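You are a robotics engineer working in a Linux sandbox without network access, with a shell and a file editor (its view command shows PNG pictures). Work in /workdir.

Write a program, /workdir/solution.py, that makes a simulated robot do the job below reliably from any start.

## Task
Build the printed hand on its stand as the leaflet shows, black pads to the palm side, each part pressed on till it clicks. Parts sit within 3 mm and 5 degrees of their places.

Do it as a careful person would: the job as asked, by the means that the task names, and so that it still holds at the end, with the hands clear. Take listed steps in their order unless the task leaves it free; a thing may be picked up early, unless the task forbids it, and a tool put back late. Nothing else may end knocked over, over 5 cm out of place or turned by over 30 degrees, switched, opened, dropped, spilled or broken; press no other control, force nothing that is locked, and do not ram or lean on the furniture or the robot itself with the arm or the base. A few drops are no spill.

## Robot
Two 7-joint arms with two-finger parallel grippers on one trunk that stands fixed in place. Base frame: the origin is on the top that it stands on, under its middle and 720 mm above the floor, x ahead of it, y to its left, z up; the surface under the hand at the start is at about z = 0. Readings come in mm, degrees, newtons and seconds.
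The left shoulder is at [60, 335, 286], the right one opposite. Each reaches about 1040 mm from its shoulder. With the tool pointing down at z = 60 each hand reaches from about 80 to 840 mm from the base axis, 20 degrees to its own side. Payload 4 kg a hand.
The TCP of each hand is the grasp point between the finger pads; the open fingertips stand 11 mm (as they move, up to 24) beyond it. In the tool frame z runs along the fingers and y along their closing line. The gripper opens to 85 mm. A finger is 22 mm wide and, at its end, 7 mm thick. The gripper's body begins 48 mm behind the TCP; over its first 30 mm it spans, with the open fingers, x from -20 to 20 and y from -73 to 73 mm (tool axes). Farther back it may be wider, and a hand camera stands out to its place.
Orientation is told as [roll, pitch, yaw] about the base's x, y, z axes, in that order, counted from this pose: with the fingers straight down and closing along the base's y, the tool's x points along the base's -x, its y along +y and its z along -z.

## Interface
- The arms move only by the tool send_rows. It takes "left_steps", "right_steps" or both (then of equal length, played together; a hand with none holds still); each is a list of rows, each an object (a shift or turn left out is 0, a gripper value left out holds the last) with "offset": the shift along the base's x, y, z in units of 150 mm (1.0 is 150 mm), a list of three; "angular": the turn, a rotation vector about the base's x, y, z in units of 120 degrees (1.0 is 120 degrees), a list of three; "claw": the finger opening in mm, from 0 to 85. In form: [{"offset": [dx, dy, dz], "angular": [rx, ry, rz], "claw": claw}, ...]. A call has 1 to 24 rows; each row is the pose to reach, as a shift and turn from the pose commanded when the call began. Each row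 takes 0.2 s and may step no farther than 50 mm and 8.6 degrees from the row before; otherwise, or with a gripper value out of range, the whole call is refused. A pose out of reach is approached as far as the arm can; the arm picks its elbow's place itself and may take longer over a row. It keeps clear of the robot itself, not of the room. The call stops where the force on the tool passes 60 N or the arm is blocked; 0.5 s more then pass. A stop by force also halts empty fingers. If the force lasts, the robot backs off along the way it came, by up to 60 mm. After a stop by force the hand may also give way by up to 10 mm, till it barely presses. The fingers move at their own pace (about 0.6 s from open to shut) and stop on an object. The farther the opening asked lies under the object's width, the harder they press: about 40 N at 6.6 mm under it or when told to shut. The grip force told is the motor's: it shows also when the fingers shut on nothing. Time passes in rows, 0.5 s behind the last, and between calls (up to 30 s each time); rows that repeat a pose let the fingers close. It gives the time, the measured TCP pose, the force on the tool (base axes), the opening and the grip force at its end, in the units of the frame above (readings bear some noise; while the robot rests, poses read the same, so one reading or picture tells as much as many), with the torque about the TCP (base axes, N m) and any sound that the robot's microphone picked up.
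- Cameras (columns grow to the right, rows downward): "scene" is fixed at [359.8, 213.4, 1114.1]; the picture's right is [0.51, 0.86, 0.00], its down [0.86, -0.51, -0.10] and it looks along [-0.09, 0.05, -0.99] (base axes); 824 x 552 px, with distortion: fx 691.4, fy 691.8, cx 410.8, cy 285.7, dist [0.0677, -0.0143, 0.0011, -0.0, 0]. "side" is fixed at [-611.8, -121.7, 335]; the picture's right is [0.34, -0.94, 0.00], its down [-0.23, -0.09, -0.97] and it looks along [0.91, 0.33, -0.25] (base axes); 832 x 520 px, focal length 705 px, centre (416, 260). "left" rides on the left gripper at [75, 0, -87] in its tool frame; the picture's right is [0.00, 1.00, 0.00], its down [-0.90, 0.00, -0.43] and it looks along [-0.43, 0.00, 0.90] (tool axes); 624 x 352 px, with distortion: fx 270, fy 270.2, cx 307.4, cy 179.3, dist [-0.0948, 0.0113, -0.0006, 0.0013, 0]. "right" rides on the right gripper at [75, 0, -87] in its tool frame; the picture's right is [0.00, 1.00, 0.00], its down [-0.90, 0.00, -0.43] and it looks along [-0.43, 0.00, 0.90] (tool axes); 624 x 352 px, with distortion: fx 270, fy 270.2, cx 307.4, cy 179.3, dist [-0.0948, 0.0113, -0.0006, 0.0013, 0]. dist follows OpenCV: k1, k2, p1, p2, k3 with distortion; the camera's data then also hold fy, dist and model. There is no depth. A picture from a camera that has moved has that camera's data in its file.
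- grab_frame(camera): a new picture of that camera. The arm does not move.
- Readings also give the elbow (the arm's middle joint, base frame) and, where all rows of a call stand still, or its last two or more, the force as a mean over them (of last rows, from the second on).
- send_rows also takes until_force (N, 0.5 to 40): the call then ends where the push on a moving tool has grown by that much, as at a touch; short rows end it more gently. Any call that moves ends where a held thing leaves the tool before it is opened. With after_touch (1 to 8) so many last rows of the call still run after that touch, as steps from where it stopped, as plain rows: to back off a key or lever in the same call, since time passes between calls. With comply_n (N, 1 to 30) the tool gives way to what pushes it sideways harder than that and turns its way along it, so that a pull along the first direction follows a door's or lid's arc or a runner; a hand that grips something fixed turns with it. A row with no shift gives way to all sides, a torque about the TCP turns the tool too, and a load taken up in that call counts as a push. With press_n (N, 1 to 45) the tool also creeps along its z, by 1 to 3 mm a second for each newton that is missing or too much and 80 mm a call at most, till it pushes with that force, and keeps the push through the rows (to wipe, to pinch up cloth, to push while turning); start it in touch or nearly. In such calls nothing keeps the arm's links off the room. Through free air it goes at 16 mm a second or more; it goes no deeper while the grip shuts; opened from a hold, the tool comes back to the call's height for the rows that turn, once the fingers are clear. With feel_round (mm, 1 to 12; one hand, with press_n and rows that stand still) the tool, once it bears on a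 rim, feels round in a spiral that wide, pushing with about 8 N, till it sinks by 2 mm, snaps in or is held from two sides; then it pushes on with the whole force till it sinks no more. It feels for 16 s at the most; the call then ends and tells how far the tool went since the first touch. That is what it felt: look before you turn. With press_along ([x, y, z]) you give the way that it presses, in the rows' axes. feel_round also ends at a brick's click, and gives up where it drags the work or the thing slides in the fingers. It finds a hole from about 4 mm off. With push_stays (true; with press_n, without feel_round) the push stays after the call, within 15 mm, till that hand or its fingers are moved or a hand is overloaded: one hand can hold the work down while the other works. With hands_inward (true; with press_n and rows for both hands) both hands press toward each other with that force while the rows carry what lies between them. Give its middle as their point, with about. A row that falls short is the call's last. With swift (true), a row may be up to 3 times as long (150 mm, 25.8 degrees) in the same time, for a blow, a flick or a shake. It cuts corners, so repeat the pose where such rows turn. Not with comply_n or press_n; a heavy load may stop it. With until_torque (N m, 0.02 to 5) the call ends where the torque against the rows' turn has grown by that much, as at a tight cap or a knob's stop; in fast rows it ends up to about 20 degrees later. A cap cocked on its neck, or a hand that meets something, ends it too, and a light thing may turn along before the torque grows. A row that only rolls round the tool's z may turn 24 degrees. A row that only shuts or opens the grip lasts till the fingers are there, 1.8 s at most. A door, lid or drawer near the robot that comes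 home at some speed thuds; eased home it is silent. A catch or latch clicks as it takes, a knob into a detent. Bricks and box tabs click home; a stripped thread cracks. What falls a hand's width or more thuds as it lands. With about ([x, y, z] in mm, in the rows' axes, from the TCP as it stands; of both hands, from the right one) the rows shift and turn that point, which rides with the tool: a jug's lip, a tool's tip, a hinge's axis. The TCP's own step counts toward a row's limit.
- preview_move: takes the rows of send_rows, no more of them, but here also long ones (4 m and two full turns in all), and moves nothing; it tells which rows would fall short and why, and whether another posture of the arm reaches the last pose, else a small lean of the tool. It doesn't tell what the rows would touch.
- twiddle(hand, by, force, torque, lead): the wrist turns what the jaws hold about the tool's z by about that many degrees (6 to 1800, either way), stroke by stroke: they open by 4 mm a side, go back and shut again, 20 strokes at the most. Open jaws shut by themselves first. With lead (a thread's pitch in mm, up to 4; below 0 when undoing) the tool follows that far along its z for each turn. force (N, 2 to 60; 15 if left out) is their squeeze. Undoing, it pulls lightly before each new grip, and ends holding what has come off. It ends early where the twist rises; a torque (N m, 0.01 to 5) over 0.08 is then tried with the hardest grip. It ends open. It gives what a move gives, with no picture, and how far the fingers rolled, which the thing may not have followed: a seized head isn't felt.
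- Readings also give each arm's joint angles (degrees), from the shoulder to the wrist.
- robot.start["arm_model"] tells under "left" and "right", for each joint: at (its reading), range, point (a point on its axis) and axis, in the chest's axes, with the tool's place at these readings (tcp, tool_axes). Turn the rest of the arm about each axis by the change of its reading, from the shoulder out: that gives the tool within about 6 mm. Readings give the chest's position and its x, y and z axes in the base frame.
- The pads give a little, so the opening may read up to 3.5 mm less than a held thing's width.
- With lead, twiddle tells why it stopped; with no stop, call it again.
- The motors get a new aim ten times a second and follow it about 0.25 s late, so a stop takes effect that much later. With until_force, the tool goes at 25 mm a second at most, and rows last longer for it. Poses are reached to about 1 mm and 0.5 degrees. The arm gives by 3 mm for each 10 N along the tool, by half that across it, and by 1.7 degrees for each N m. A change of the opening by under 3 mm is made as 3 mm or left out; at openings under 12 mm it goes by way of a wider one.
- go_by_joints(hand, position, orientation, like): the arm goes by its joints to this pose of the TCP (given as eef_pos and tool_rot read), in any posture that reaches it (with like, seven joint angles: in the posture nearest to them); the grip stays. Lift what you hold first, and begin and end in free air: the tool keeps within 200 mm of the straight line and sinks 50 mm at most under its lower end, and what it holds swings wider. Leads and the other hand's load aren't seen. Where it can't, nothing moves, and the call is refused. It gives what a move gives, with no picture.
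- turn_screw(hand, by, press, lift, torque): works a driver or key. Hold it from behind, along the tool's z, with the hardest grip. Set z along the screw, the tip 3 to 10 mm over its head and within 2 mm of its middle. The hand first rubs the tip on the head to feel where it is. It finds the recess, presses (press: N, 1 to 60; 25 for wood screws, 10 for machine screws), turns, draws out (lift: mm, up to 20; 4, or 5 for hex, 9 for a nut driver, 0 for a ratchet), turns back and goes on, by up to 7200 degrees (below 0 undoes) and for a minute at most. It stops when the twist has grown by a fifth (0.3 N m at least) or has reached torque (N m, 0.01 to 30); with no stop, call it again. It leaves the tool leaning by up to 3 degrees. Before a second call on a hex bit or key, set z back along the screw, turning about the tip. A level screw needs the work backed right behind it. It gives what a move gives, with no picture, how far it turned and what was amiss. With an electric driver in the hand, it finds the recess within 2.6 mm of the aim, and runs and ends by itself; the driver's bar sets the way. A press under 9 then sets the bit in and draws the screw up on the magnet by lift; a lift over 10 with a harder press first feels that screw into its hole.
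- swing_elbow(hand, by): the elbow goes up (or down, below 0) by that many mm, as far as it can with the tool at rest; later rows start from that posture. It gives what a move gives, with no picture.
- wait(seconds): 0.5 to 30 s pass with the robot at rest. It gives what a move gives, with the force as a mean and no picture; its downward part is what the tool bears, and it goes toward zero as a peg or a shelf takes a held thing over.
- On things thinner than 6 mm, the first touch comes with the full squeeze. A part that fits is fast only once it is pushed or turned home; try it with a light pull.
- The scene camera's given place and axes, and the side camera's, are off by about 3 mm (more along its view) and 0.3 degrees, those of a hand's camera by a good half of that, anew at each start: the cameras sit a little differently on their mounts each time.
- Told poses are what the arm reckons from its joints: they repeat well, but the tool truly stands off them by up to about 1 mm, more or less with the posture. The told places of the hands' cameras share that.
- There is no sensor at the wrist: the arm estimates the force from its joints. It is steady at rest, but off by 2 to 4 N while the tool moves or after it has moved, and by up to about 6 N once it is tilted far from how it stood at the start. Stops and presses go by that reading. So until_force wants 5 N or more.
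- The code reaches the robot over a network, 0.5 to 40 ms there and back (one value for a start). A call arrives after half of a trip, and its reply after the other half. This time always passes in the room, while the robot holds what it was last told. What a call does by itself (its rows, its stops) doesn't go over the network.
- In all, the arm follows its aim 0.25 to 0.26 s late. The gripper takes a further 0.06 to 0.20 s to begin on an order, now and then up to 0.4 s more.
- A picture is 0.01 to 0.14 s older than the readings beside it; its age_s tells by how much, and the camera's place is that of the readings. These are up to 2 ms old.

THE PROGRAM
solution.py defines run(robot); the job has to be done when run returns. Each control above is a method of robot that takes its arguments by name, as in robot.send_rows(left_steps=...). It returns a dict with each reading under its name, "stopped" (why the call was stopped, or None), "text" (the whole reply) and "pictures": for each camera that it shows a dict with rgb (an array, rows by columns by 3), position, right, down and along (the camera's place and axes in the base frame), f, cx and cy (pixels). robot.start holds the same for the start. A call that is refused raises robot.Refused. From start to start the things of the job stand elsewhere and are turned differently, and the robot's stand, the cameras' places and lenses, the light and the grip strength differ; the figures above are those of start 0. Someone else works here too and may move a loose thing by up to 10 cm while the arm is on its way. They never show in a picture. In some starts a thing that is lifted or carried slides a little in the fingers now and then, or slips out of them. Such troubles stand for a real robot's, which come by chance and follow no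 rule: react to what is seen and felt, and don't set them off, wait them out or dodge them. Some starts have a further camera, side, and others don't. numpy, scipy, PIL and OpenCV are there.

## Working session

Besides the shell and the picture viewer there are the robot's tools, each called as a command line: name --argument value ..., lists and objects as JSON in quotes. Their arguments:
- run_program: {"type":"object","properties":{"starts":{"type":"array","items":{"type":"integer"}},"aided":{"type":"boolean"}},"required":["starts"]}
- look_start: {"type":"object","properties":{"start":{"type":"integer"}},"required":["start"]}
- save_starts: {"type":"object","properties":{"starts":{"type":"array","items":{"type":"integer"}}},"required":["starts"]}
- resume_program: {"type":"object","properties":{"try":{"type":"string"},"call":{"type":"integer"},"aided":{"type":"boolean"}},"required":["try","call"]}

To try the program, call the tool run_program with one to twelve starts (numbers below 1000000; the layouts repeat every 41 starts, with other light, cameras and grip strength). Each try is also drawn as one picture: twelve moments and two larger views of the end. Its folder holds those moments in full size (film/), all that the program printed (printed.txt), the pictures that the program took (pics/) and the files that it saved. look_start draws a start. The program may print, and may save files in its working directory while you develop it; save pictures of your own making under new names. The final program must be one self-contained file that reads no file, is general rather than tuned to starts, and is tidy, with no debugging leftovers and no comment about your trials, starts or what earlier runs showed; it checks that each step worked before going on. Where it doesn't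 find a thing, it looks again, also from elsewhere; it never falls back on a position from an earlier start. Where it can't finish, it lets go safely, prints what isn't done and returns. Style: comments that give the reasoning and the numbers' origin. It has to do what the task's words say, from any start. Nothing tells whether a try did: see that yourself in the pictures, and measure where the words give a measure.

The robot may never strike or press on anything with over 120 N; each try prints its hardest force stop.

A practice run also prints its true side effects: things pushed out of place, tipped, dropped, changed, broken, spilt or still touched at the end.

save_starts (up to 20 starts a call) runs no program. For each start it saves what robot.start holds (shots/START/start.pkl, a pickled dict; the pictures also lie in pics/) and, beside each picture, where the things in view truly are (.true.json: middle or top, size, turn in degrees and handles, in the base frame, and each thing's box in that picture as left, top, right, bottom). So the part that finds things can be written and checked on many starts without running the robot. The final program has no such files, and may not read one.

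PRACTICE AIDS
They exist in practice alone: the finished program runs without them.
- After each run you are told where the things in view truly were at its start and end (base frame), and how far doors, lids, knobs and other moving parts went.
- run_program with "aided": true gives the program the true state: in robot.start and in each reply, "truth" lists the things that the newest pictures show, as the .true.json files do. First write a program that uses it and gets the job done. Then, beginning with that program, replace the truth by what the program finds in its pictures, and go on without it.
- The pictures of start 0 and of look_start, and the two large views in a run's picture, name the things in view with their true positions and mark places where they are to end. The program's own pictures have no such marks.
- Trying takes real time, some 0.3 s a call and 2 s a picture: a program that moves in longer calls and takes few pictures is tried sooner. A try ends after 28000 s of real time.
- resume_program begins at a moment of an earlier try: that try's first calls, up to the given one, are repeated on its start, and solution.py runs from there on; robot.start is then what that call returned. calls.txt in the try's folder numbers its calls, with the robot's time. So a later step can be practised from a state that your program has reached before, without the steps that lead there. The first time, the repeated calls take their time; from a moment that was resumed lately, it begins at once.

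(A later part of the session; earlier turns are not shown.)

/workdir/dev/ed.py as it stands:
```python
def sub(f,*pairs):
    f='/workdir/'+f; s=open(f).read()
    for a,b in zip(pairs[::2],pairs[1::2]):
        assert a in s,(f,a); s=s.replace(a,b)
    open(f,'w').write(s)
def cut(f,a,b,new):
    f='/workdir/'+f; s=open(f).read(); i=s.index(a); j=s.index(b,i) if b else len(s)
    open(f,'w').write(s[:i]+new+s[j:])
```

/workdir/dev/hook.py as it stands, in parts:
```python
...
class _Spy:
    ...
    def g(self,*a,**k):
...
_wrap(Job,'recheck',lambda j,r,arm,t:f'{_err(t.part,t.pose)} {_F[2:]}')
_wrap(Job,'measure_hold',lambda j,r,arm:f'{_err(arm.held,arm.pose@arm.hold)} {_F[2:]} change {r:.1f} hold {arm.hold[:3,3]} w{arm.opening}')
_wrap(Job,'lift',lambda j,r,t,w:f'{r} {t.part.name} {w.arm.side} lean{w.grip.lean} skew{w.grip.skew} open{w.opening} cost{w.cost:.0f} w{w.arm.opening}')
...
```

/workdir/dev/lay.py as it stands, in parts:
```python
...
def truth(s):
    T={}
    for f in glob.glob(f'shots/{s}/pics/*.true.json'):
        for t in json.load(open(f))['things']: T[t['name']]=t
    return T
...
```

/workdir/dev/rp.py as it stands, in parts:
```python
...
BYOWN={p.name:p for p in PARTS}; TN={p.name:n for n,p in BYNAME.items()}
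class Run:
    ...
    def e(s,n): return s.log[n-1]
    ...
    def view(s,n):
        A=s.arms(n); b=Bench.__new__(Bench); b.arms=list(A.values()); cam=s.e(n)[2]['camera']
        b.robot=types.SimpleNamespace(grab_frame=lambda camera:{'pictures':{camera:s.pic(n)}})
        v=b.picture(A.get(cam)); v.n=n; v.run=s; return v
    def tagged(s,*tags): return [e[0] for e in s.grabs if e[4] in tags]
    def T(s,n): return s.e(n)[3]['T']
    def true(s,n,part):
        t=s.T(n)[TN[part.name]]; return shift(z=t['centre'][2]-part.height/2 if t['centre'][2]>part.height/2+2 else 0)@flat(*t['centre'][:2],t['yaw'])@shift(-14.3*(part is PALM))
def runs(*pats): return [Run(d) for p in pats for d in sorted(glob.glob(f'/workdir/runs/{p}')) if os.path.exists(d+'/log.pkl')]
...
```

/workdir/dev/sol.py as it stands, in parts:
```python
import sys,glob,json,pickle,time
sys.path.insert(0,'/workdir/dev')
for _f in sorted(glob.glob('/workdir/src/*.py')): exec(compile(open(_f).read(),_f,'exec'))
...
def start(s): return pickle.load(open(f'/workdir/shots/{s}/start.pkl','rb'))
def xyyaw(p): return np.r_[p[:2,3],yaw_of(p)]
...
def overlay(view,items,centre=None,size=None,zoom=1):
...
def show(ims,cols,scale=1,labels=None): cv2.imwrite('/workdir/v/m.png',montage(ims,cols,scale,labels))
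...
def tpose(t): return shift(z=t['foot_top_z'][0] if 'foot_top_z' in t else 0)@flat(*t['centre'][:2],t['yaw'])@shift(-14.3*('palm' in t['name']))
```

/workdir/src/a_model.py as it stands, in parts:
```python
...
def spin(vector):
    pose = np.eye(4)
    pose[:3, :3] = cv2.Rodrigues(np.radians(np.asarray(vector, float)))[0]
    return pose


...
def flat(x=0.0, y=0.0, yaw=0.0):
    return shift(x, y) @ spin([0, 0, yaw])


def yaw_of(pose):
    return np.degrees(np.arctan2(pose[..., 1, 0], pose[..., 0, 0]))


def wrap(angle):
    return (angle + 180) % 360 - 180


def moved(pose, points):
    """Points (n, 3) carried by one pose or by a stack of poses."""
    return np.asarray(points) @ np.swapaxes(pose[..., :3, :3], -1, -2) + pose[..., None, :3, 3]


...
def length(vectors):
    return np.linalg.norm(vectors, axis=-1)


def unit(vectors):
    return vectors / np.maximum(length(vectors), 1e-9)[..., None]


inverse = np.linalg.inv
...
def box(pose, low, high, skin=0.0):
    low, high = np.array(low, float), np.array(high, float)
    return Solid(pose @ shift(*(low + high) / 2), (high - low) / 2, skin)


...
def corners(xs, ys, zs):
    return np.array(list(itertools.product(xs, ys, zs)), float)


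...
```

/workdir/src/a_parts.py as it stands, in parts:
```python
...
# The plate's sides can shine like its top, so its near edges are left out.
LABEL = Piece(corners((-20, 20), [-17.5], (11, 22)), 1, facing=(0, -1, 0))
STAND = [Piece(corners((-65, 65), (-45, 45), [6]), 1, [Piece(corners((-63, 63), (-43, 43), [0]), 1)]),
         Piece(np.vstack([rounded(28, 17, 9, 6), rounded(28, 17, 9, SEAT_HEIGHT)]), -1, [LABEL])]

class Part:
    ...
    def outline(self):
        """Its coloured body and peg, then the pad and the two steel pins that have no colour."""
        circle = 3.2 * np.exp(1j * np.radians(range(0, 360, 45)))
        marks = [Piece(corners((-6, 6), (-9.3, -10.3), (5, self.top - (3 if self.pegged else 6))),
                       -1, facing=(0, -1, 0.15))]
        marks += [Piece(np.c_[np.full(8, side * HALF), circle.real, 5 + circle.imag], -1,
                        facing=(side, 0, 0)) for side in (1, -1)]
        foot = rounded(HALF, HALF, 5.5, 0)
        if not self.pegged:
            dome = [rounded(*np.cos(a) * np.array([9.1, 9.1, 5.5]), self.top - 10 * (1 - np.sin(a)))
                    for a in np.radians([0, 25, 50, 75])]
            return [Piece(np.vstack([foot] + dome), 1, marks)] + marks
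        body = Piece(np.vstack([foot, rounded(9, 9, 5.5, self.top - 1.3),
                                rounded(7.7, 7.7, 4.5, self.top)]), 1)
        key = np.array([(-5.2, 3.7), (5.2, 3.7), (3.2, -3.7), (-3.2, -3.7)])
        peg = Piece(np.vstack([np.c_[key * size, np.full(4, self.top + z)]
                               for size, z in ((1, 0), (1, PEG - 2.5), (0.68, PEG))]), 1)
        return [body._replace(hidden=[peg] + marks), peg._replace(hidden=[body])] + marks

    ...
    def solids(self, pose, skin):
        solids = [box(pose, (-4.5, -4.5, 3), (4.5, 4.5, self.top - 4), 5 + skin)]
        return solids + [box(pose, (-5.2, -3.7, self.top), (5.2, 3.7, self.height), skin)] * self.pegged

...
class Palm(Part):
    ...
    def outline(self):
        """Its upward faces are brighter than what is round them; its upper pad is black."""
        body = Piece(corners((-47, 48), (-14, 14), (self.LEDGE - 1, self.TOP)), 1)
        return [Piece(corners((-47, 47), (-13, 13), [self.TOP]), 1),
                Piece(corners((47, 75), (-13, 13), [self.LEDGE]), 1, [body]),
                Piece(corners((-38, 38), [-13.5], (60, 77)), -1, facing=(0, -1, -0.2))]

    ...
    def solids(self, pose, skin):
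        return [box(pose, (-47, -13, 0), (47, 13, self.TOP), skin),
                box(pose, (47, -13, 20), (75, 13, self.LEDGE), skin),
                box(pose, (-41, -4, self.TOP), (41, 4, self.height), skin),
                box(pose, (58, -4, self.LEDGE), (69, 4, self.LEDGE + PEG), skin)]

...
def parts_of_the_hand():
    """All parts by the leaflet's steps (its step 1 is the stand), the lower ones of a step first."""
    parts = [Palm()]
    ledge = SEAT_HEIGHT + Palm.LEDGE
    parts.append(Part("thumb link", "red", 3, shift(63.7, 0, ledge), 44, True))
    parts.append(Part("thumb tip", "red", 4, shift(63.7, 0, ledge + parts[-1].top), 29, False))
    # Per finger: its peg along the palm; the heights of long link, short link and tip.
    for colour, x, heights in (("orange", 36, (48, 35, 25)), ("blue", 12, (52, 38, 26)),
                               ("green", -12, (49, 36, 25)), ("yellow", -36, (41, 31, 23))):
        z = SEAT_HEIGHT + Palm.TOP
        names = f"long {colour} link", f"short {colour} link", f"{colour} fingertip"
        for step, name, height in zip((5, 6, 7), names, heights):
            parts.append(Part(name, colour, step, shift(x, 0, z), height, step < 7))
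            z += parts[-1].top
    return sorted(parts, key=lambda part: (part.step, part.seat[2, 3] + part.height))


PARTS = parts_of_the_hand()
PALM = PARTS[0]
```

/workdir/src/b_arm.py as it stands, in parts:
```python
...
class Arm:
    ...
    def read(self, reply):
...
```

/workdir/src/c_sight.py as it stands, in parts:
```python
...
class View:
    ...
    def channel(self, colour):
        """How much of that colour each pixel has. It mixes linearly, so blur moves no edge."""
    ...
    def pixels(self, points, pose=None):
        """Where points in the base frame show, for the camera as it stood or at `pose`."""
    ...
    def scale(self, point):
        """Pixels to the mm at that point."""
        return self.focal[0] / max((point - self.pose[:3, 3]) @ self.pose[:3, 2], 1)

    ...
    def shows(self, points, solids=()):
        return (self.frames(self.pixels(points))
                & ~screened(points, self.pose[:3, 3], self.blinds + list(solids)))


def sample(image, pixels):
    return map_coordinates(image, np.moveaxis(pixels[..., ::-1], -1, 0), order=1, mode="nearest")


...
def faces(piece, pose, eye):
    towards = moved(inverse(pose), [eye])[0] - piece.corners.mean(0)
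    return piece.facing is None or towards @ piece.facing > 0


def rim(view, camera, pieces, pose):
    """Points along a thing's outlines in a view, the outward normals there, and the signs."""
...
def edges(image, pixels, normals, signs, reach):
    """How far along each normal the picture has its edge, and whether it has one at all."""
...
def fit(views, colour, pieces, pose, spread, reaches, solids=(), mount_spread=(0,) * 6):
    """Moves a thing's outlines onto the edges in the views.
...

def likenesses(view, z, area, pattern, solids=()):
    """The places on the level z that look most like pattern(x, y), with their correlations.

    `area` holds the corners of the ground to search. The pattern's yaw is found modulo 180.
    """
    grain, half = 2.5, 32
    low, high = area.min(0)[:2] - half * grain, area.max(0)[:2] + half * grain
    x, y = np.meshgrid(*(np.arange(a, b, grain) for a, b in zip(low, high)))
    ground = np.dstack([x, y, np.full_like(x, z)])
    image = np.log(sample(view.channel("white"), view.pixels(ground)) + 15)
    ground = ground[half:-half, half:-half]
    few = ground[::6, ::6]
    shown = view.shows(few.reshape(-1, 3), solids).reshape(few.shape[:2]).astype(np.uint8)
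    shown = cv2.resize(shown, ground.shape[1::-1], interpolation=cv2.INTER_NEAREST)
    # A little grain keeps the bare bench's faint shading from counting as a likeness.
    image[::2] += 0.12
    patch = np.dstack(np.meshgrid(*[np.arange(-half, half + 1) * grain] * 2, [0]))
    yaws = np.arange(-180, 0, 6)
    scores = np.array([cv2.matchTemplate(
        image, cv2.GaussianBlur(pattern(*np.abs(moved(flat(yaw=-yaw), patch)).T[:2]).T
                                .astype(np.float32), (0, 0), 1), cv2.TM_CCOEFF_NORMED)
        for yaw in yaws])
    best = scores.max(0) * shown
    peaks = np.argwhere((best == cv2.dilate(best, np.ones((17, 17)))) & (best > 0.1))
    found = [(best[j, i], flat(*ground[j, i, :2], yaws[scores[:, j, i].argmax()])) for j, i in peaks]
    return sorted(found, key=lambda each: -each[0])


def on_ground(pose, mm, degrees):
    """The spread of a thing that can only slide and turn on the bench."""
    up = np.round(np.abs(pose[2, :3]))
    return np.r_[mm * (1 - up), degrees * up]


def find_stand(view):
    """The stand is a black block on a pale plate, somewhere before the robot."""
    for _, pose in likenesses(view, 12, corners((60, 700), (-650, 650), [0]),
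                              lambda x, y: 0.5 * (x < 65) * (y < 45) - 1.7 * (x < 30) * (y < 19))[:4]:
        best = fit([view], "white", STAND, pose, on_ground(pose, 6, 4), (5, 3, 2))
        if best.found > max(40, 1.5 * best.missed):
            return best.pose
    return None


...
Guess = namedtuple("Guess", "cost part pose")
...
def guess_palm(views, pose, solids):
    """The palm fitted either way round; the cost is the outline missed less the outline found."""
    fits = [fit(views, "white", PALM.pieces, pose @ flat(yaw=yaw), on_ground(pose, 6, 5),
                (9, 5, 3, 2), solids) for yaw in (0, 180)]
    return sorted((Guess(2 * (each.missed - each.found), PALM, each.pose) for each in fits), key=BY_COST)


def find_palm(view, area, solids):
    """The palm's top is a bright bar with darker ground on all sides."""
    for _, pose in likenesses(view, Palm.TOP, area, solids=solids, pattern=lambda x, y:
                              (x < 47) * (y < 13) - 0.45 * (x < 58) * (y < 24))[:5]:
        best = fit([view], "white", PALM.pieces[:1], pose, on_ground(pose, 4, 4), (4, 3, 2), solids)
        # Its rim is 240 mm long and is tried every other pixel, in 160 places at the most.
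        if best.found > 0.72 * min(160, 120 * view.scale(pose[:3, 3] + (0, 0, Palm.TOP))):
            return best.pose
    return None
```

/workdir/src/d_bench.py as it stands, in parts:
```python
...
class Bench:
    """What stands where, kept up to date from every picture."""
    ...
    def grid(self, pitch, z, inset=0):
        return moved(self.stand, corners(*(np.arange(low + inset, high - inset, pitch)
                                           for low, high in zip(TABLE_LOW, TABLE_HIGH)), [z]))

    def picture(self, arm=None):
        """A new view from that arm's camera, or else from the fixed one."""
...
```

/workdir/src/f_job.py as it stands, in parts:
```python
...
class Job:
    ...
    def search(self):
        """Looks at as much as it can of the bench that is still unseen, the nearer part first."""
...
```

View /workdir/v/m.png

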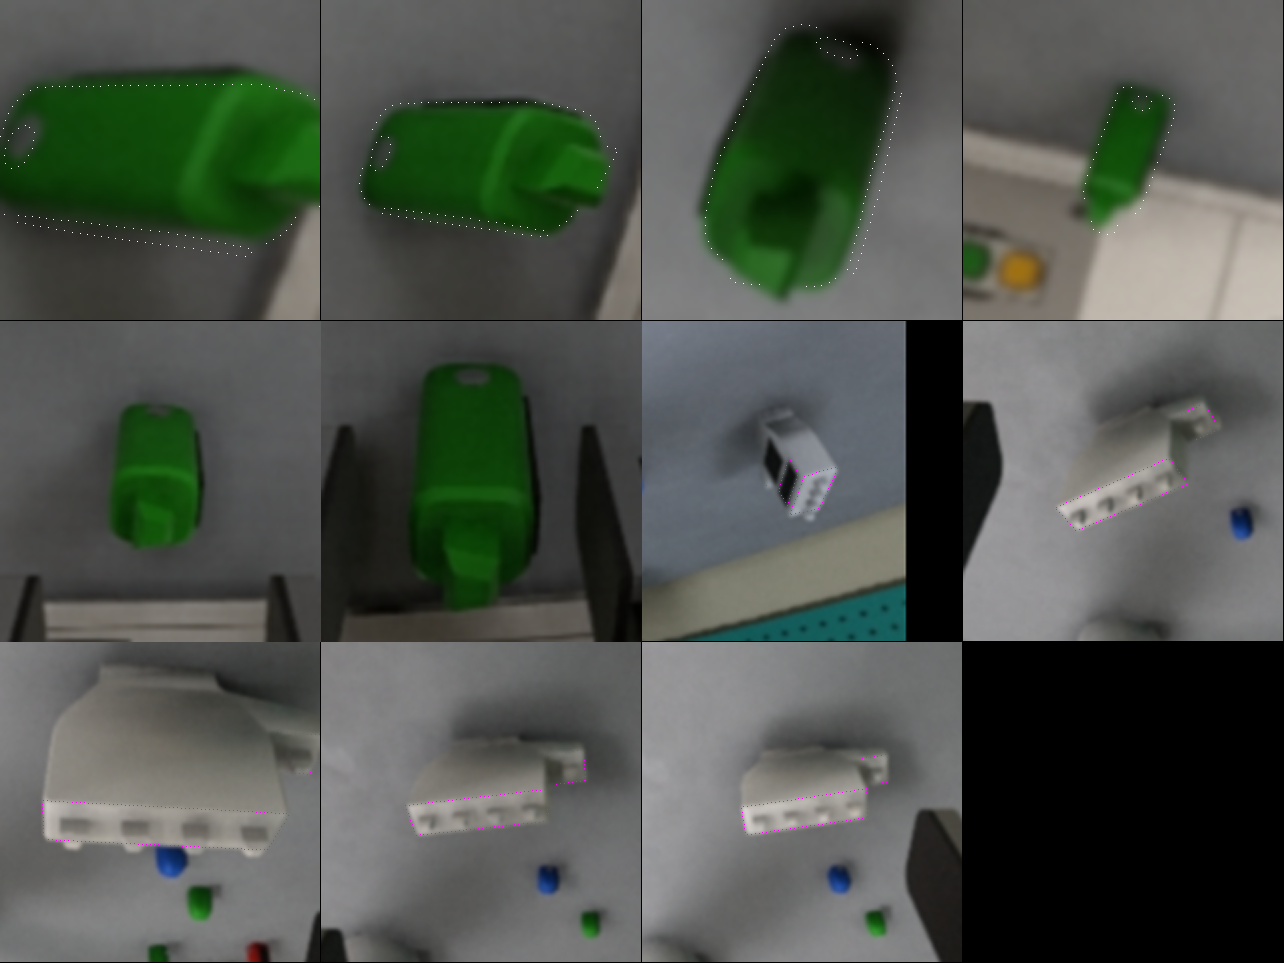

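```bash
cd /workdir && export OMP_NUM_THREADS=1 OPENBLAS_NUM_THREADS=1 && cat > /tmp/e.py <<'EOF'
import sys; sys.path.insert(0,'/workdir/dev')
from ed import *
cut('src/c_sight.py','def likenesses(','def on_ground','''def bright_rectangles(view, piece, area, solids=()):
    """Poses at which a level, rectangular piece best meets edges on all four of its sides.

    `area` holds the corners of the ground to search. Places before or behind the solids are
    left out. The yaw is found modulo 180.
    """
    grain, (half_x, half_y, z) = 2.5, piece.corners.max(0)
    x, y = np.meshgrid(*(np.arange(a, b, grain) for a, b in zip(area.min(0)[:2], area.max(0)[:2])))
    level = np.dstack([x, y, np.full_like(x, z)])
    image = cv2.GaussianBlur(np.log(sample(view.channel("white"), view.pixels(level)) + 15), (0, 0), 0.8)
    eye, few = view.pose[:3, 3], level[::6, ::6]
    beyond = eye + (few - eye) * eye[2] / (eye[2] - z)
    shown = view.shows(beyond.reshape(-1, 3), solids).reshape(few.shape[:2]).astype(np.uint8)
    slopes, yaws = np.dstack(np.gradient(image)[::-1]), np.arange(-180, 0, 5)
    patch = np.dstack(np.meshgrid(*[np.arange(-33, 34) * grain] * 2))
    scores = np.zeros((len(yaws),) + x.shape, np.float32)
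    for score, yaw in zip(scores, yaws):
        axes = flat(yaw=yaw)[:2, :2].T.astype(np.float32)
        for (out, along), half, span in ((axes, half_x, half_y), (axes[::-1], half_y, half_x)):
            sides = np.exp(-((np.abs(patch @ out) - half) / 2) ** 2) * (np.abs(patch @ along) < span - 2)
            # Any step of 10 % in brightness counts fully, so a few harsh edges don't win.
            score -= cv2.filter2D(np.tanh(slopes @ out / 0.02), -1, sides * np.sign(patch @ out) / sides.sum())
    best = scores.max(0) / 2 * cv2.resize(shown, x.shape[::-1], interpolation=cv2.INTER_NEAREST)
    peaks = np.argwhere((best == cv2.dilate(best, np.ones((13, 13)))) & (best > 0.45))
    global _SC; _SC = np.sort(best[tuple(peaks.T)])[::-1]
    return [flat(x[j, i], y[j, i], yaws[scores[:, j, i].argmax()])
            for j, i in peaks[np.argsort(-best[tuple(peaks.T)])][:6]]


''')
cut('src/c_sight.py','    for _, pose in likenesses(view, 12','        best = fit([view], "white", STAND','''    for pose in bright_rectangles(view, STAND[0], corners((0, 780), (-720, 720), [0])):
''')
cut('src/c_sight.py','def find_palm',None,'''def find_palm(view, area, solids):
    """The palm's top is a bright bar, with a lower one at its end for the thumb."""
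    for pose in bright_rectangles(view, PALM.pieces[0], area, solids)[:3]:
        best = guess_palm([view], pose, solids)[0]
        if best.cost < 0.25:
            return best.pose
    return None
''')
sub('src/c_sight.py','"""The palm fitted either way round; the cost is the outline missed less the outline found."""','"""The palm fitted either way round; the cost is the share of its outline that is missed."""','Guess(2 * (each.missed - each.found), PALM, each.pose)','Guess((each.missed + 10) / (each.missed + each.found + 10), PALM, each.pose)')
sub('src/a_parts.py','(("orange", 36, (48, 35, 25)), ("blue", 12, (52, 38, 26)),','(("orange", 35.25, (48, 35, 25)), ("blue", 11.75, (52, 38, 26)),','("green", -12, (49, 36, 25)), ("yellow", -36,','("green", -11.75, (49, 36, 25)), ("yellow", -35.25,')
EOF
python /tmp/e.py; cat > /tmp/t.py <<'EOF'
import sys; sys.path.insert(0,'/workdir/dev')
from rp import *
import sol
ST=json.load(open('/workdir/dev/stands.json'))
for s in range(43):
    st=start(s); rb=types.SimpleNamespace(start=st,grab_frame=lambda camera:st); b=Bench(rb); v=b.picture(); T=truth(s)
    S=flat(*ST[str(s%41)]); t0=time.time(); L=bright_rectangles(v,STAND[0],corners((0,780),(-720,720),[0])); t1=time.time()-t0
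    k=[i for i,q in enumerate(L) if length((q-S)[:2,3])<15]; f=find_stand(v)
    line=f"{s} stand vis{v.shows(moved(S,STAND[0].corners)).sum()} rank{k} {sol._SC[:2]} {f is not None and round(length((f-S)[:2,3]))}"
    if 'white palm' in T and 'leaflet' in T:
        b.stand=S; b.leaflet=flat(*T['leaflet']['centre'][:2],T['leaflet']['yaw']); P=tpose(T['white palm'])
        L=bright_rectangles(v,PALM.pieces[0],b.grid(100,0,40),b.solids(0))
        line+=f" | palm vis{v.shows(moved(P,PALM.pieces[0].corners),b.solids(0)).sum()} "+' '.join(f"{sc:.2f}/{length((q-P)[:2,3]):.0f}/{g[0].cost:.2f},{g[1].cost:.2f},{wrap(yaw_of(g[0].pose)-yaw_of(P)):.0f}" for q,sc in zip(L[:2],sol._SC) for g in [guess_palm([v],q,b.solids(0))])
    print(line)
print(t1)
EOF
python /tmp/t.py
```

```text
0 stand vis4 rank[0] [0.99 0.59] 2 | palm vis4 0.97/3/0.09,0.24,0 0.93/44/0.50,0.56,-170
1 stand vis4 rank[0] [0.95 0.69] 4 | palm vis1 0.72/49/0.82,0.84,-0 0.69/57/0.87,0.88,123
2 stand vis4 rank[0] [0.94 0.76] 4 | palm vis4 0.99/2/0.22,0.52,1 0.71/307/0.62,0.68,137
3 stand vis4 rank[0] [0.98 0.69] False | palm vis4 1.00/2/0.13,0.32,0 0.74/205/0.65,0.65,-122
4 stand vis4 rank[0] [0.98 0.66] 3 | palm vis2 0.95/37/0.47,0.58,169 0.66/472/0.73,0.77,119
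5 stand vis4 rank[0] [0.98 0.67] 446 | palm vis0 0.70/77/0.73,0.73,-31 0.63/539/0.63,0.68,-165
6 stand vis4 rank[0] [0.98 0.66] False | palm vis2 0.59/244/0.82,0.84,-139 0.56/650/0.74,0.83,65
7 stand vis4 rank[0] [1.   0.72] 1 | palm vis4 0.99/2/0.10,0.26,-0 0.78/43/0.56,0.59,171
8 stand vis4 rank[0] [1.   0.78] 1 | palm vis2 0.89/19/0.18,0.42,-1 0.74/667/0.49,0.75,152
9 stand vis4 rank[0] [0.99 0.69] 3 | palm vis0 0.65/742/0.84,0.86,-149 0.63/750/0.67,0.79,-104
10 stand vis3 rank[0] [0.9  0.77] 4 | palm vis4 0.91/5/0.22,0.35,1 0.59/486/0.63,0.79,80
11 stand vis4 rank[0] [0.98 0.71] 3 | palm vis0 0.67/383/0.46,0.53,-101 0.64/431/0.50,0.54,-102
12 stand vis4 rank[0] [0.98 0.67] 2 | palm vis2 0.72/20/0.58,0.61,176 0.64/19/0.37,0.48,-178
13 stand vis4 rank[0] [1.   0.67] 1 | palm vis4 0.99/2/0.13,0.14,180 0.79/46/0.36,0.47,-175
14 stand vis3 rank[0] [0.95 0.73] 4 | palm vis2 0.94/6/0.17,0.39,0 0.66/68/0.78,0.78,166
15 stand vis4 rank[0] [0.95 0.79] 4 | palm vis4 1.00/8/0.24,0.50,-1 0.83/43/0.64,0.69,155
16 stand vis4 rank[0] [0.99 0.7 ] 2 | palm vis4 0.98/12/0.12,0.32,0 0.70/57/0.55,0.70,-10
17 stand vis4 rank[0] [0.99 0.63] 2 | palm vis4 0.98/6/0.09,0.29,-0 0.87/16/0.39,0.41,-0
18 stand vis2 rank[0] [0.98 0.68] False | palm vis2 0.74/1/0.22,0.34,0 0.72/46/0.57,0.69,-168
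19 stand vis4 rank[0] [0.99 0.73] 528 | palm vis4 1.00/5/0.12,0.32,-0 0.63/52/0.64,0.74,98
20 stand vis4 rank[0] [0.98 0.64] 4 | palm vis1 0.58/422/0.80,0.84,35 0.56/63/0.83,0.84,-13
21 stand vis4 rank[0] [0.98 0.75] 4 | palm vis1 0.93/20/0.28,0.52,-1 0.60/398/0.44,0.47,-137
22 stand vis4 rank[0] [0.99 0.72] False | palm vis4 0.98/3/0.10,0.29,-1 0.75/243/0.73,0.77,-46
23 stand vis4 rank[0] [1.   0.65] 1 | palm vis3 0.92/3/0.25,0.38,0 0.74/653/0.74,0.81,-70
24 stand vis4 rank[0] [0.99 0.64] False | palm vis4 0.96/1/0.12,0.34,1 0.85/45/0.45,0.52,-170
25 stand vis4 rank[0] [0.98 0.65] 2 | palm vis4 1.00/8/0.20,0.29,-0 0.85/41/0.64,0.67,-15
26 stand vis4 rank[0] [0.98 0.7 ] 4 | palm vis2 0.99/3/0.28,0.51,1 0.69/395/0.59,0.61,-80
27 stand vis4 rank[0] [1.   0.65] 2 | palm vis4 0.97/5/0.10,0.30,-0 0.70/138/0.42,0.49,81
28 stand vis4 rank[0] [0.98 0.69] False | palm vis4 0.99/7/0.12,0.53,-0 0.70/32/0.70,0.73,-161
29 stand vis4 rank[0] [0.95 0.69] 2 | palm vis4 0.95/5/0.12,0.43,1 0.65/102/0.82,0.83,-162
30 stand vis4 rank[0] [0.98 0.69] False | palm vis2 1.00/4/0.16,0.23,-1 0.97/39/0.18,0.34,178
31 stand vis4 rank[0] [1.   0.67] 1 | palm vis4 0.98/7/0.11,0.51,0 0.71/428/0.72,0.75,-4
32 stand vis4 rank[0] [0.94 0.7 ] 5 | palm vis1 0.79/516/0.59,0.65,38 0.67/491/0.92,0.96,-30
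33 stand vis4 rank[0] [1.   0.66] 1 | palm vis2 0.86/1/0.14,0.21,0 0.76/23/0.52,0.64,-170
34 stand vis4 rank[0] [0.97 0.79] 4 | palm vis2 0.62/385/0.37,0.43,80 0.60/753/0.83,0.88,-170
35 stand vis4 rank[0] [0.98 0.7 ] 1 | palm vis4 0.99/3/0.13,0.30,-0 0.79/21/0.40,0.54,-0
36 stand vis4 rank[0] [0.97 0.63] 3 | palm vis0 0.75/323/0.48,0.51,146 0.68/676/0.73,0.74,47
37 stand vis4 rank[0] [0.97 0.74] 4 | palm vis0 0.67/784/0.63,0.78,56 0.64/145/0.75,0.82,-149
38 stand vis4 rank[0] [0.99 0.54] 1 | palm vis4 0.98/2/0.12,0.20,-0 0.75/35/0.40,0.47,180
39 stand vis4 rank[0] [1.   0.75] 2 | palm vis0 0.66/234/0.52,0.55,89 0.65/494/0.74,0.78,77
40 stand vis4 rank[0] [0.96 0.77] 4 | palm vis3 0.98/7/0.13,0.53,-0 0.71/350/0.62,0.68,-30
41 stand vis4 rank[0] [1.   0.64] 9 | palm vis3 0.98/9/0.10,0.27,1 0.84/46/0.48,0.57,-172
42 stand vis4 rank[0] [0.94 0.7 ] 12 | palm vis4 0.97/5/0.15,0.46,-0 0.76/36/0.48,0.66,-0
1.291982650756836
```

```bash
cd /workdir && export OMP_NUM_THREADS=1 OPENBLAS_NUM_THREADS=1 && cat > /tmp/t.py <<'EOF'
import sys; sys.path.insert(0,'/workdir/dev')
from rp import *
ims=[]
for nm,ks in (('014_start3',(1,2,3,4)),('014_start12',(6,7))):
    r=Run(nm); c=r.tagged('calibrate')
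    for k in ks:
        v=r.view(c[k]); im=overlay(v,[(STAND,v.arm.stand,(255,0,255))],v.arm.stand[:3,3]+(0,0,12),230,2)
        ims.append((255*(im/255)**0.6).astype(np.uint8))
show(ims,3)
EOF
python /tmp/t.py
```

```text
(no output)
```

View /workdir/v/m.png

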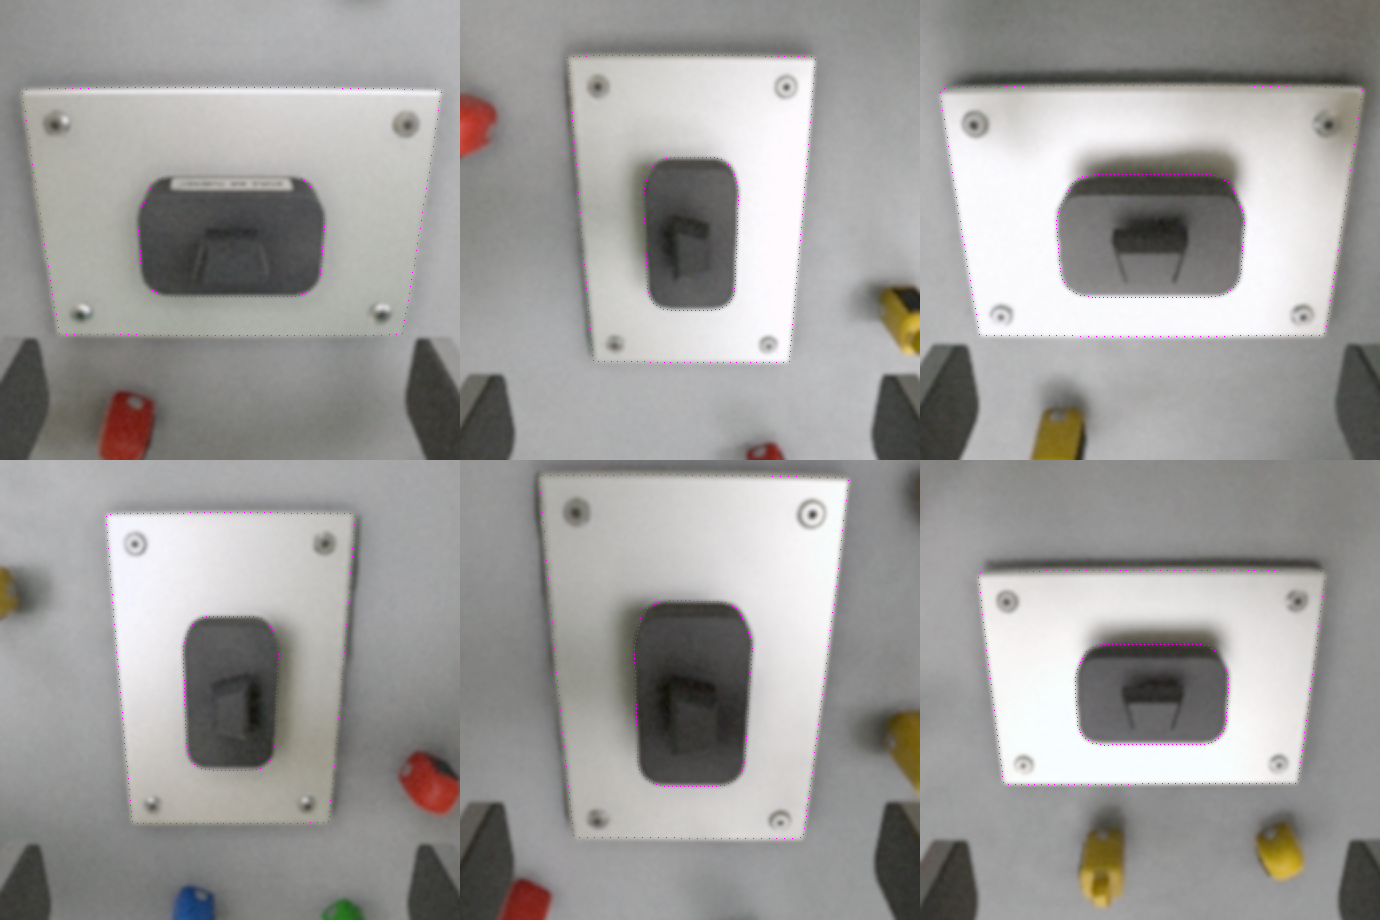

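```bash
cd /workdir && export OMP_NUM_THREADS=1 OPENBLAS_NUM_THREADS=1 && cat > /tmp/t.py <<'EOF'
import sys; sys.path.insert(0,'/workdir/dev')
from rp import *
R=runs('014*')
res={}
for r in R:
    for side in('left','right'):
        V=[r.view(n) for n in r.tagged('calibrate') if r.e(n)[2]['camera']==side]; S=V[0].arm.stand
        for v in V[1:]:
            pts,nr,sg=rim(v,v.pose,STAND,S); P=moved(S,pts); px=v.pixels(P); off,ok=edges(v.channel('white'),px,nr,sg,2); ok&=v.shows(P)
            for p,o,s in zip(pts[ok],off[ok],sg[ok]):
                hx,hy=(65,45) if s>0 else (28,17)
                res.setdefault((int(s),'x' if abs(p[0])>hx-.1 else 'y' if abs(p[1])>hy-.1 else 'c',int(p[2]>16)),[]).append(o/v.scale(P[0]))
for k,x in sorted(res.items()): print(k,len(x),np.median(x).round(2),np.std(x).round(2))
# in-hand
def ev(name,fn):
    E=[]
    for r in R:
        for n in r.tagged('measure_hold'):
            v=r.view(n); a=v.arm; p=a.held
            if p is PALM: continue
            pose,f=fn(v,a,p); c=moved(pose,[(0,0,p.height/2)])[0]-r.T(n)[TN[p.name]]['centre']
            E.append(np.r_[c@a.pose[:3,:3],f])
    E=np.array(E); print(name,len(E),E.mean(0),E.std(0),np.abs(E).max(0))
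ev('none',lambda v,a,p:(a.pose@a.hold,0))
for sp in [(1.5,0,1.5,0,2,0),(.5,0,2,0,1,0),(.5,0,2,0,.3,0),(.2,0,2,0,.3,0),(2,0,.2,0,.3,0)]:
    def fn(v,a,p):
        b=fit([v],p.colour,p.pieces,a.pose@a.hold,sp,(9,5,3,2)); return b.pose,b.missed/(b.missed+b.found)
    ev(str(sp),fn)
E=[]
for r in R:
    for n in r.tagged('recheck'):
        v=r.view(n); a=v.arm
        nxt=next((e[5][a.side][4] for e in r.log[n:n+7] if e[5] and e[5][a.side][4]),None)
        if not nxt or nxt=='palm': continue
        p=BYOWN[nxt]; P=r.true(n,p); b=fit([v],p.colour,p.pieces,P,on_ground(P,2,4),(7,4,2))
        E.append(np.r_[(b.pose-P)[:3,3]@a.pose[:3,:2],wrap(yaw_of(b.pose)-yaw_of(P)),b.missed/(b.missed+b.found),a.pose[2,3]])
E=np.array(E)
for m in (E[:,4]>60,E[:,4]<60): print('recheck',m.sum(),E[m].mean(0),E[m].std(0),np.abs(E[m]).max(0))
EOF
python /tmp/t.py
```

```text
(-1, 'c', 0) 568 0.24 0.32
(-1, 'c', 1) 872 0.09 0.29
(-1, 'x', 0) 197 -0.17 0.18
(-1, 'x', 1) 579 -0.1 0.25
(-1, 'y', 0) 234 -0.31 0.24
(-1, 'y', 1) 1307 -0.09 0.25
(1, 'x', 0) 2048 0.02 0.28
(1, 'y', 0) 2880 0.0 0.33
none 41 [-0.87  0.06  0.13  0.  ] [0.83 0.42 0.67 0.  ] [2.83 0.88 2.75 0.  ]Traceback (most recent call last):
  File "/tmp/t.py", line 28, in <module>
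    ev(str(sp),fn)
    ~~^^^^^^^^^^^^
  File "/tmp/t.py", line 21, in ev
    pose,f=fn(v,a,p); c=moved(pose,[(0,0,p.height/2)])[0]-r.T(n)[TN[p.name]]['centre']
           ~~^^^^^^^
  File "/tmp/t.py", line 27, in fn
    b=fit([v],p.colour,p.pieces,a.pose@a.hold,sp,(9,5,3,2)); return b.pose,b.missed/(b.missed+b.found)
                                                                           ~~~~~~~~^^~~~~~~~~~~~~~~~~~
ZeroDivisionError: division by zero
```

```bash
cd /workdir && export OMP_NUM_THREADS=1 OPENBLAS_NUM_THREADS=1 && sed -i 's/rounded(28, 17, 9, /rounded(28, 17, 8, /g' src/a_parts.py && python - <<'EOF'
s=open('/tmp/t.py').read()
s=s[:s.index('res={}')]+s[s.index('# in-hand'):]
s=s.replace("        b=fit([v],p.colour,p.pieces,a.pose@a.hold,sp","        v.blinds=[box(a.pose@spin([0,0,k]),(-12,6,-30),(12,20,60)) for k in (0,180)]\n        b=fit([v],p.colour,p.pieces,a.pose@a.hold,sp")
open('/tmp/t.py','w').write(s)
EOF
python /tmp/t.py
```

```text
none 41 [-0.87  0.06  0.13  0.  ] [0.83 0.42 0.67 0.  ] [2.83 0.88 2.75 0.  ]
(1.5, 0, 1.5, 0, 2, 0) 41 [-1.26  0.12  0.57  0.19] [0.87 0.44 0.65 0.11] [3.24 1.28 2.45 0.4 ]
(0.5, 0, 2, 0, 1, 0) 41 [-1.02  0.12  0.27  0.23] [0.83 0.43 0.9  0.16] [3.18 1.2  2.34 0.77]
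(0.5, 0, 2, 0, 0.3, 0) 41 [-1.18  0.12  0.47  0.25] [0.83 0.44 1.05 0.18] [3.17 1.21 2.8  0.77]
(0.2, 0, 2, 0, 0.3, 0) 41 [-0.93  0.08  0.06  0.28] [0.85 0.4  1.27 0.18] [3.14 0.88 3.76 0.76]
(2, 0, 0.2, 0, 0.3, 0) 41 [-1.09  0.12  0.17  0.28] [0.95 0.44 0.76 0.16] [3.86 1.29 3.65 0.59]
recheck 41 [-0.42  0.1  -0.01  0.27 87.64] [0.72 0.63 1.78 0.06 7.13] [  2.5    1.4    3.7    0.39 101.4 ]
recheck 41 [-0.7   0.21 -0.47  0.27 33.45] [0.86 0.65 2.46 0.06 6.39] [ 3.24  1.67  5.7   0.39 45.8 ]
```

```bash
cd /workdir && export OMP_NUM_THREADS=1 OPENBLAS_NUM_THREADS=1 && cat > dev/resid.py <<'EOF'
from rp import *
R=runs(*sys.argv[1:]); res={}; per={}
for r in R:
    for n in r.tagged('recheck'):
        v=r.view(n); a=v.arm
        nxt=next((e[5][a.side][4] for e in r.log[n:n+7] if e[5] and e[5][a.side][4]),None)
        if not nxt or nxt=='palm' or a.pose[2,3]>60: continue
        p=BYOWN[nxt]; P=r.true(n,p); b=fit([v],p.colour,p.pieces,P,on_ground(P,2,4),(7,4,2))
        per.setdefault((r.name,a.side),[]).append(f"{p.colour[0]}{p.step}:{((b.pose-P)[:3,3]@a.pose[:3,0]):.1f}")
        for i,pc in enumerate(p.pieces):
            pts,nr,sg=rim(v,v.pose,[pc],b.pose)
            if not len(pts): continue
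            Q=moved(b.pose,pts); px=v.pixels(Q); off,ok=edges(v.channel(p.colour),px,nr,sg,4); ok&=v.shows(Q)
            off+=((px-v.pixels(moved(P,pts)))*nr).sum(1)
            nm=(['body','peg','pad','pin','pin'] if p.pegged else ['tip','tpad','pin','pin'])[i]
            for q,o,m in zip(pts[ok],off[ok],nr[ok]):
                res.setdefault((nm,'up' if m[1]<-.9 else 'down' if m[1]>.9 else 'side' if abs(m[0])>.9 else 'cu' if m[1]<0 else 'cd'),[]).append(o/v.scale(Q[0]))
for k,x in sorted(res.items()): print(k,len(x),np.mean(x).round(2),np.median(x).round(2),np.std(x).round(2))
for k,x in per.items(): print(k,*x)
EOF
python dev/resid.py '014*'; cat > /tmp/t.py <<'EOF'
import sys; sys.path.insert(0,'/workdir/dev')
from rp import *
ims=[]
for r in runs('014_start0','014_start20'):
    for n in r.tagged('recheck'):
        v=r.view(n); a=v.arm
        nxt=next((e[5][a.side][4] for e in r.log[n:n+7] if e[5] and e[5][a.side][4]),None)
        if not nxt or nxt=='palm' or a.pose[2,3]>60 or (r.name=='014_20' and n<330): continue
        p=BYOWN[nxt]; P=r.true(n,p); b=fit([v],p.colour,p.pieces,P,on_ground(P,2,4),(7,4,2))
        ims.append(overlay(v,[(p.pieces,b.pose,(255,255,255))],moved(P,[p.middle])[0],88,4))
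show(ims[:12],4)
EOF
python /tmp/t.py
```

```text
('body', 'cd') 201 0.12 0.0 0.63
('body', 'cu') 197 -0.46 -0.33 0.64
('body', 'down') 79 0.41 0.29 0.68
('body', 'side') 1049 -0.16 -0.12 0.66
('body', 'up') 311 -0.44 -0.31 0.64
('pad', 'down') 28 -0.92 -0.93 0.07
('pad', 'side') 674 -0.47 -0.43 0.88
('pad', 'up') 24 -0.25 -0.09 0.63
('peg', 'cd') 98 -0.04 -0.04 0.55
('peg', 'down') 189 0.3 0.16 0.62
('peg', 'side') 150 -0.2 -0.18 0.7
('pin', 'cd') 110 0.38 0.28 0.7
('pin', 'cu') 113 -0.52 -0.51 0.66
('pin', 'down') 179 0.73 0.61 0.72
('pin', 'side') 13 0.28 0.28 0.98
('pin', 'up') 161 -0.91 -0.78 0.66
('tip', 'cd') 93 0.56 0.67 0.68
('tip', 'cu') 95 -0.41 -0.39 0.57
('tip', 'down') 137 0.65 0.7 0.48
('tip', 'side') 301 -0.09 0.12 0.74
('tip', 'up') 132 -0.41 -0.4 0.52
('tpad', 'side') 228 0.39 0.36 0.89
('tpad', 'up') 1 -0.57 -0.57 0.0
('014_0', 'left') r3:-0.1 r4:-0.8
('014_0', 'right') y5:-2.5 y5:-2.8 o5:0.2 g5:-0.6
('014_20', 'right') r3:-1.2 r4:-1.2 r4:-1.5 y5:-0.1 y5:-0.2 o5:-1.1 g5:-0.8 b6:0.2 y7:-0.8 o7:-0.2 g7:-1.5 b7:-0.1
('014_20', 'left') g5:-0.9 b5:-0.8 y6:-0.6 o6:-0.7 o6:-0.2 g6:-0.2
('014_3', 'left') r3:0.6 r3:0.7 y5:0.0 y6:-1.0
('014_3', 'right') r4:-0.7 o5:-1.7 o5:-0.3 g5:-2.0 b5:-0.2 o6:0.2 g6:0.4 b6:-3.2 b6:-0.9 y7:-0.7 o7:-1.2 g7:0.3 b7:-0.7
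```

View /workdir/v/m.png

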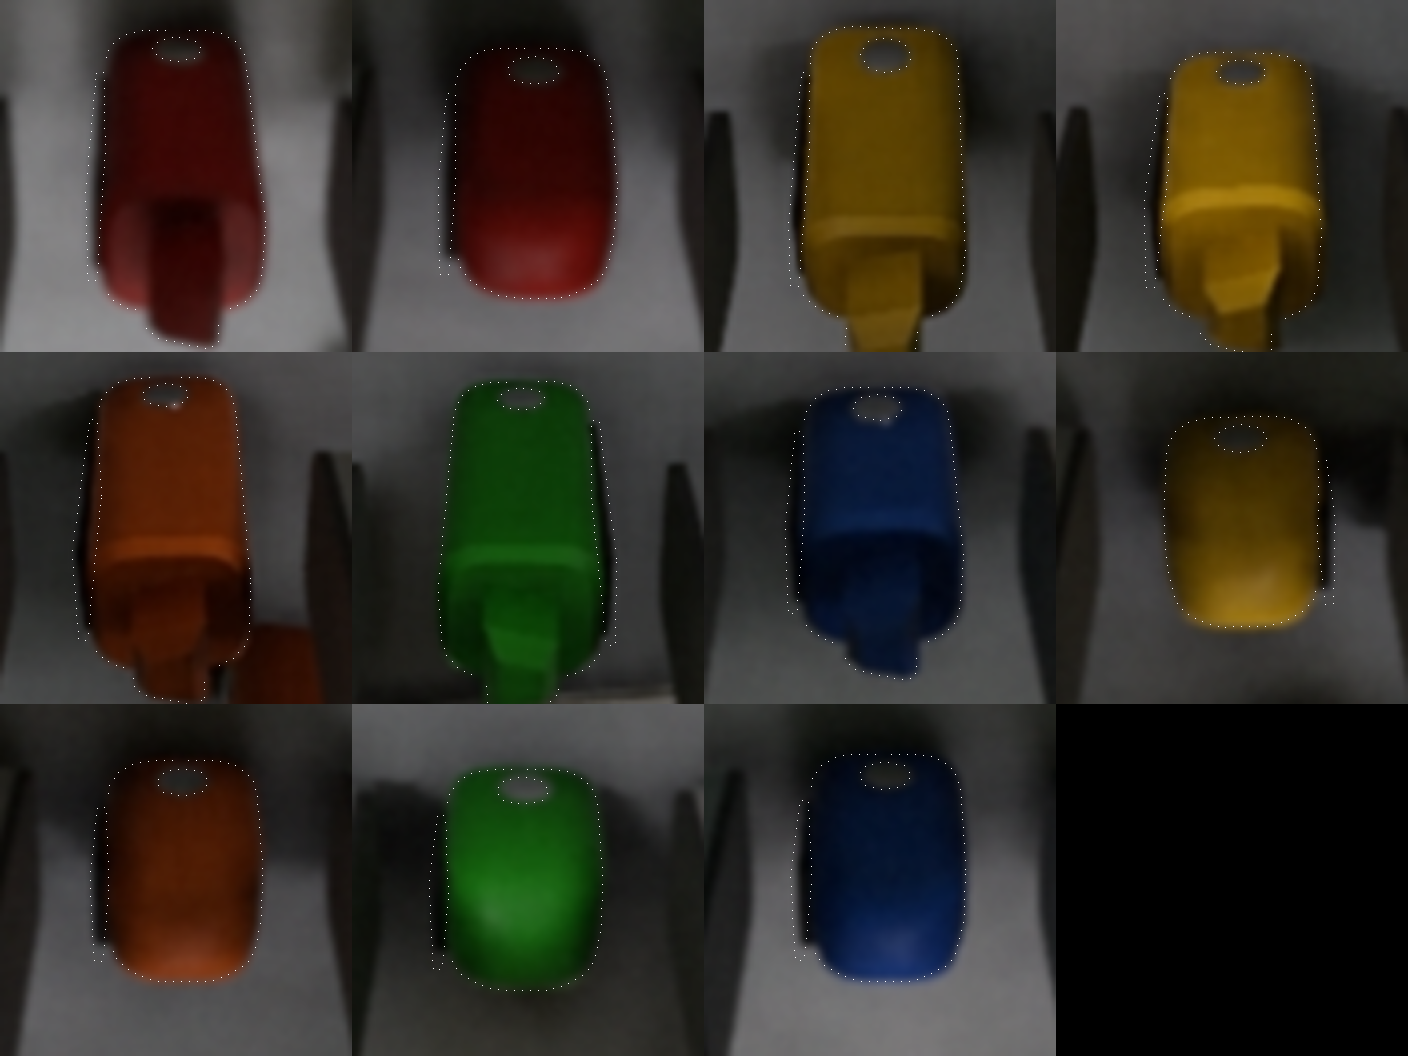

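```bash
cd /workdir && export OMP_NUM_THREADS=1 OPENBLAS_NUM_THREADS=1 && cat > /tmp/e.py <<'EOF'
import sys; sys.path.insert(0,'/workdir/dev')
from ed import *
sub('src/c_sight.py','return piece.facing is None or towards @ piece.facing > 0','return piece.facing is None or unit(towards) @ piece.facing > 0.2')
sub('src/a_parts.py','facing=(0, -1, 0.15)','facing=(0, -1, 0)','facing=(0, -1, -0.2)','facing=(0, -1, 0)','1, facing=(0, -1, 0))\nSTAND','1, facing=(0, -1, 0.2))\nSTAND')
EOF
python /tmp/e.py; cat > /tmp/t.py <<'EOF'
import sys; sys.path.insert(0,'/workdir/dev')
from rp import *
ims=[]
for nm,n,pn in [('014_start3',98,'thumb link'),('014_start3',212,'long blue link'),('014_start3',329,'yellow fingertip'),('014_start3',389,'blue fingertip'),('014_start20',261,'short orange link'),('014_start20',326,'short blue link')]:
    r=Run(nm); v=r.view(n); p=BYOWN[pn]; P=r.true(n,p); b=fit([v],p.colour,p.pieces,P,on_ground(P,2,4),(7,4,2))
    print(nm,n,xyyaw(r.true(n-8,p)),xyyaw(P),b[2:]); ims.append(overlay(v,[(p.pieces,b.pose,(255,255,255))],moved(P,[p.middle])[0],70,4))
# squarely seen pads
for r in runs('014*'):
    for n in r.tagged('calibrate','inspect')[:18]:
        v=r.view(n)
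        for p in PARTS[1:]:
            if TN[p.name] not in r.T(n): continue
            P=r.true(n,p); e=moved(inverse(P),[v.pose[:3,3]])[0]
            if unit(e)[1]<-.55 and length(e)<270 and v.shows(moved(P,p.pieces[0].corners)).all() and len(ims)<20:
                b=fit([v],p.colour,p.pieces[:1+p.pegged],P,on_ground(P,2,.5),(7,4,2)); ims.append(overlay(v,[(p.pieces,b.pose,(255,255,255))],moved(P,[p.middle])[0],70,4))
show(ims,5)
EOF
python /tmp/t.py
```

```text
014_start3 98 [ 252. -126.  -60.] [ 252. -126.  -60.] (54, 9)
014_start3 212 [ 243. -706. -170.] [ 243. -706. -170.] (62, 5)Traceback (most recent call last):
  File "/tmp/t.py", line 5, in <module>
    r=Run(nm); v=r.view(n); p=BYOWN[pn]; P=r.true(n,p); b=fit([v],p.colour,p.pieces,P,on_ground(P,2,4),(7,4,2))
                 ~~~~~~^^^
  File "/workdir/dev/rp.py", line 23, in view
    A=s.arms(n); b=Bench.__new__(Bench); b.arms=list(A.values()); cam=s.e(n)[2]['camera']
                                                                      ~~~~~~~~~^^^^^^^^^^
KeyError: 'camera'
```

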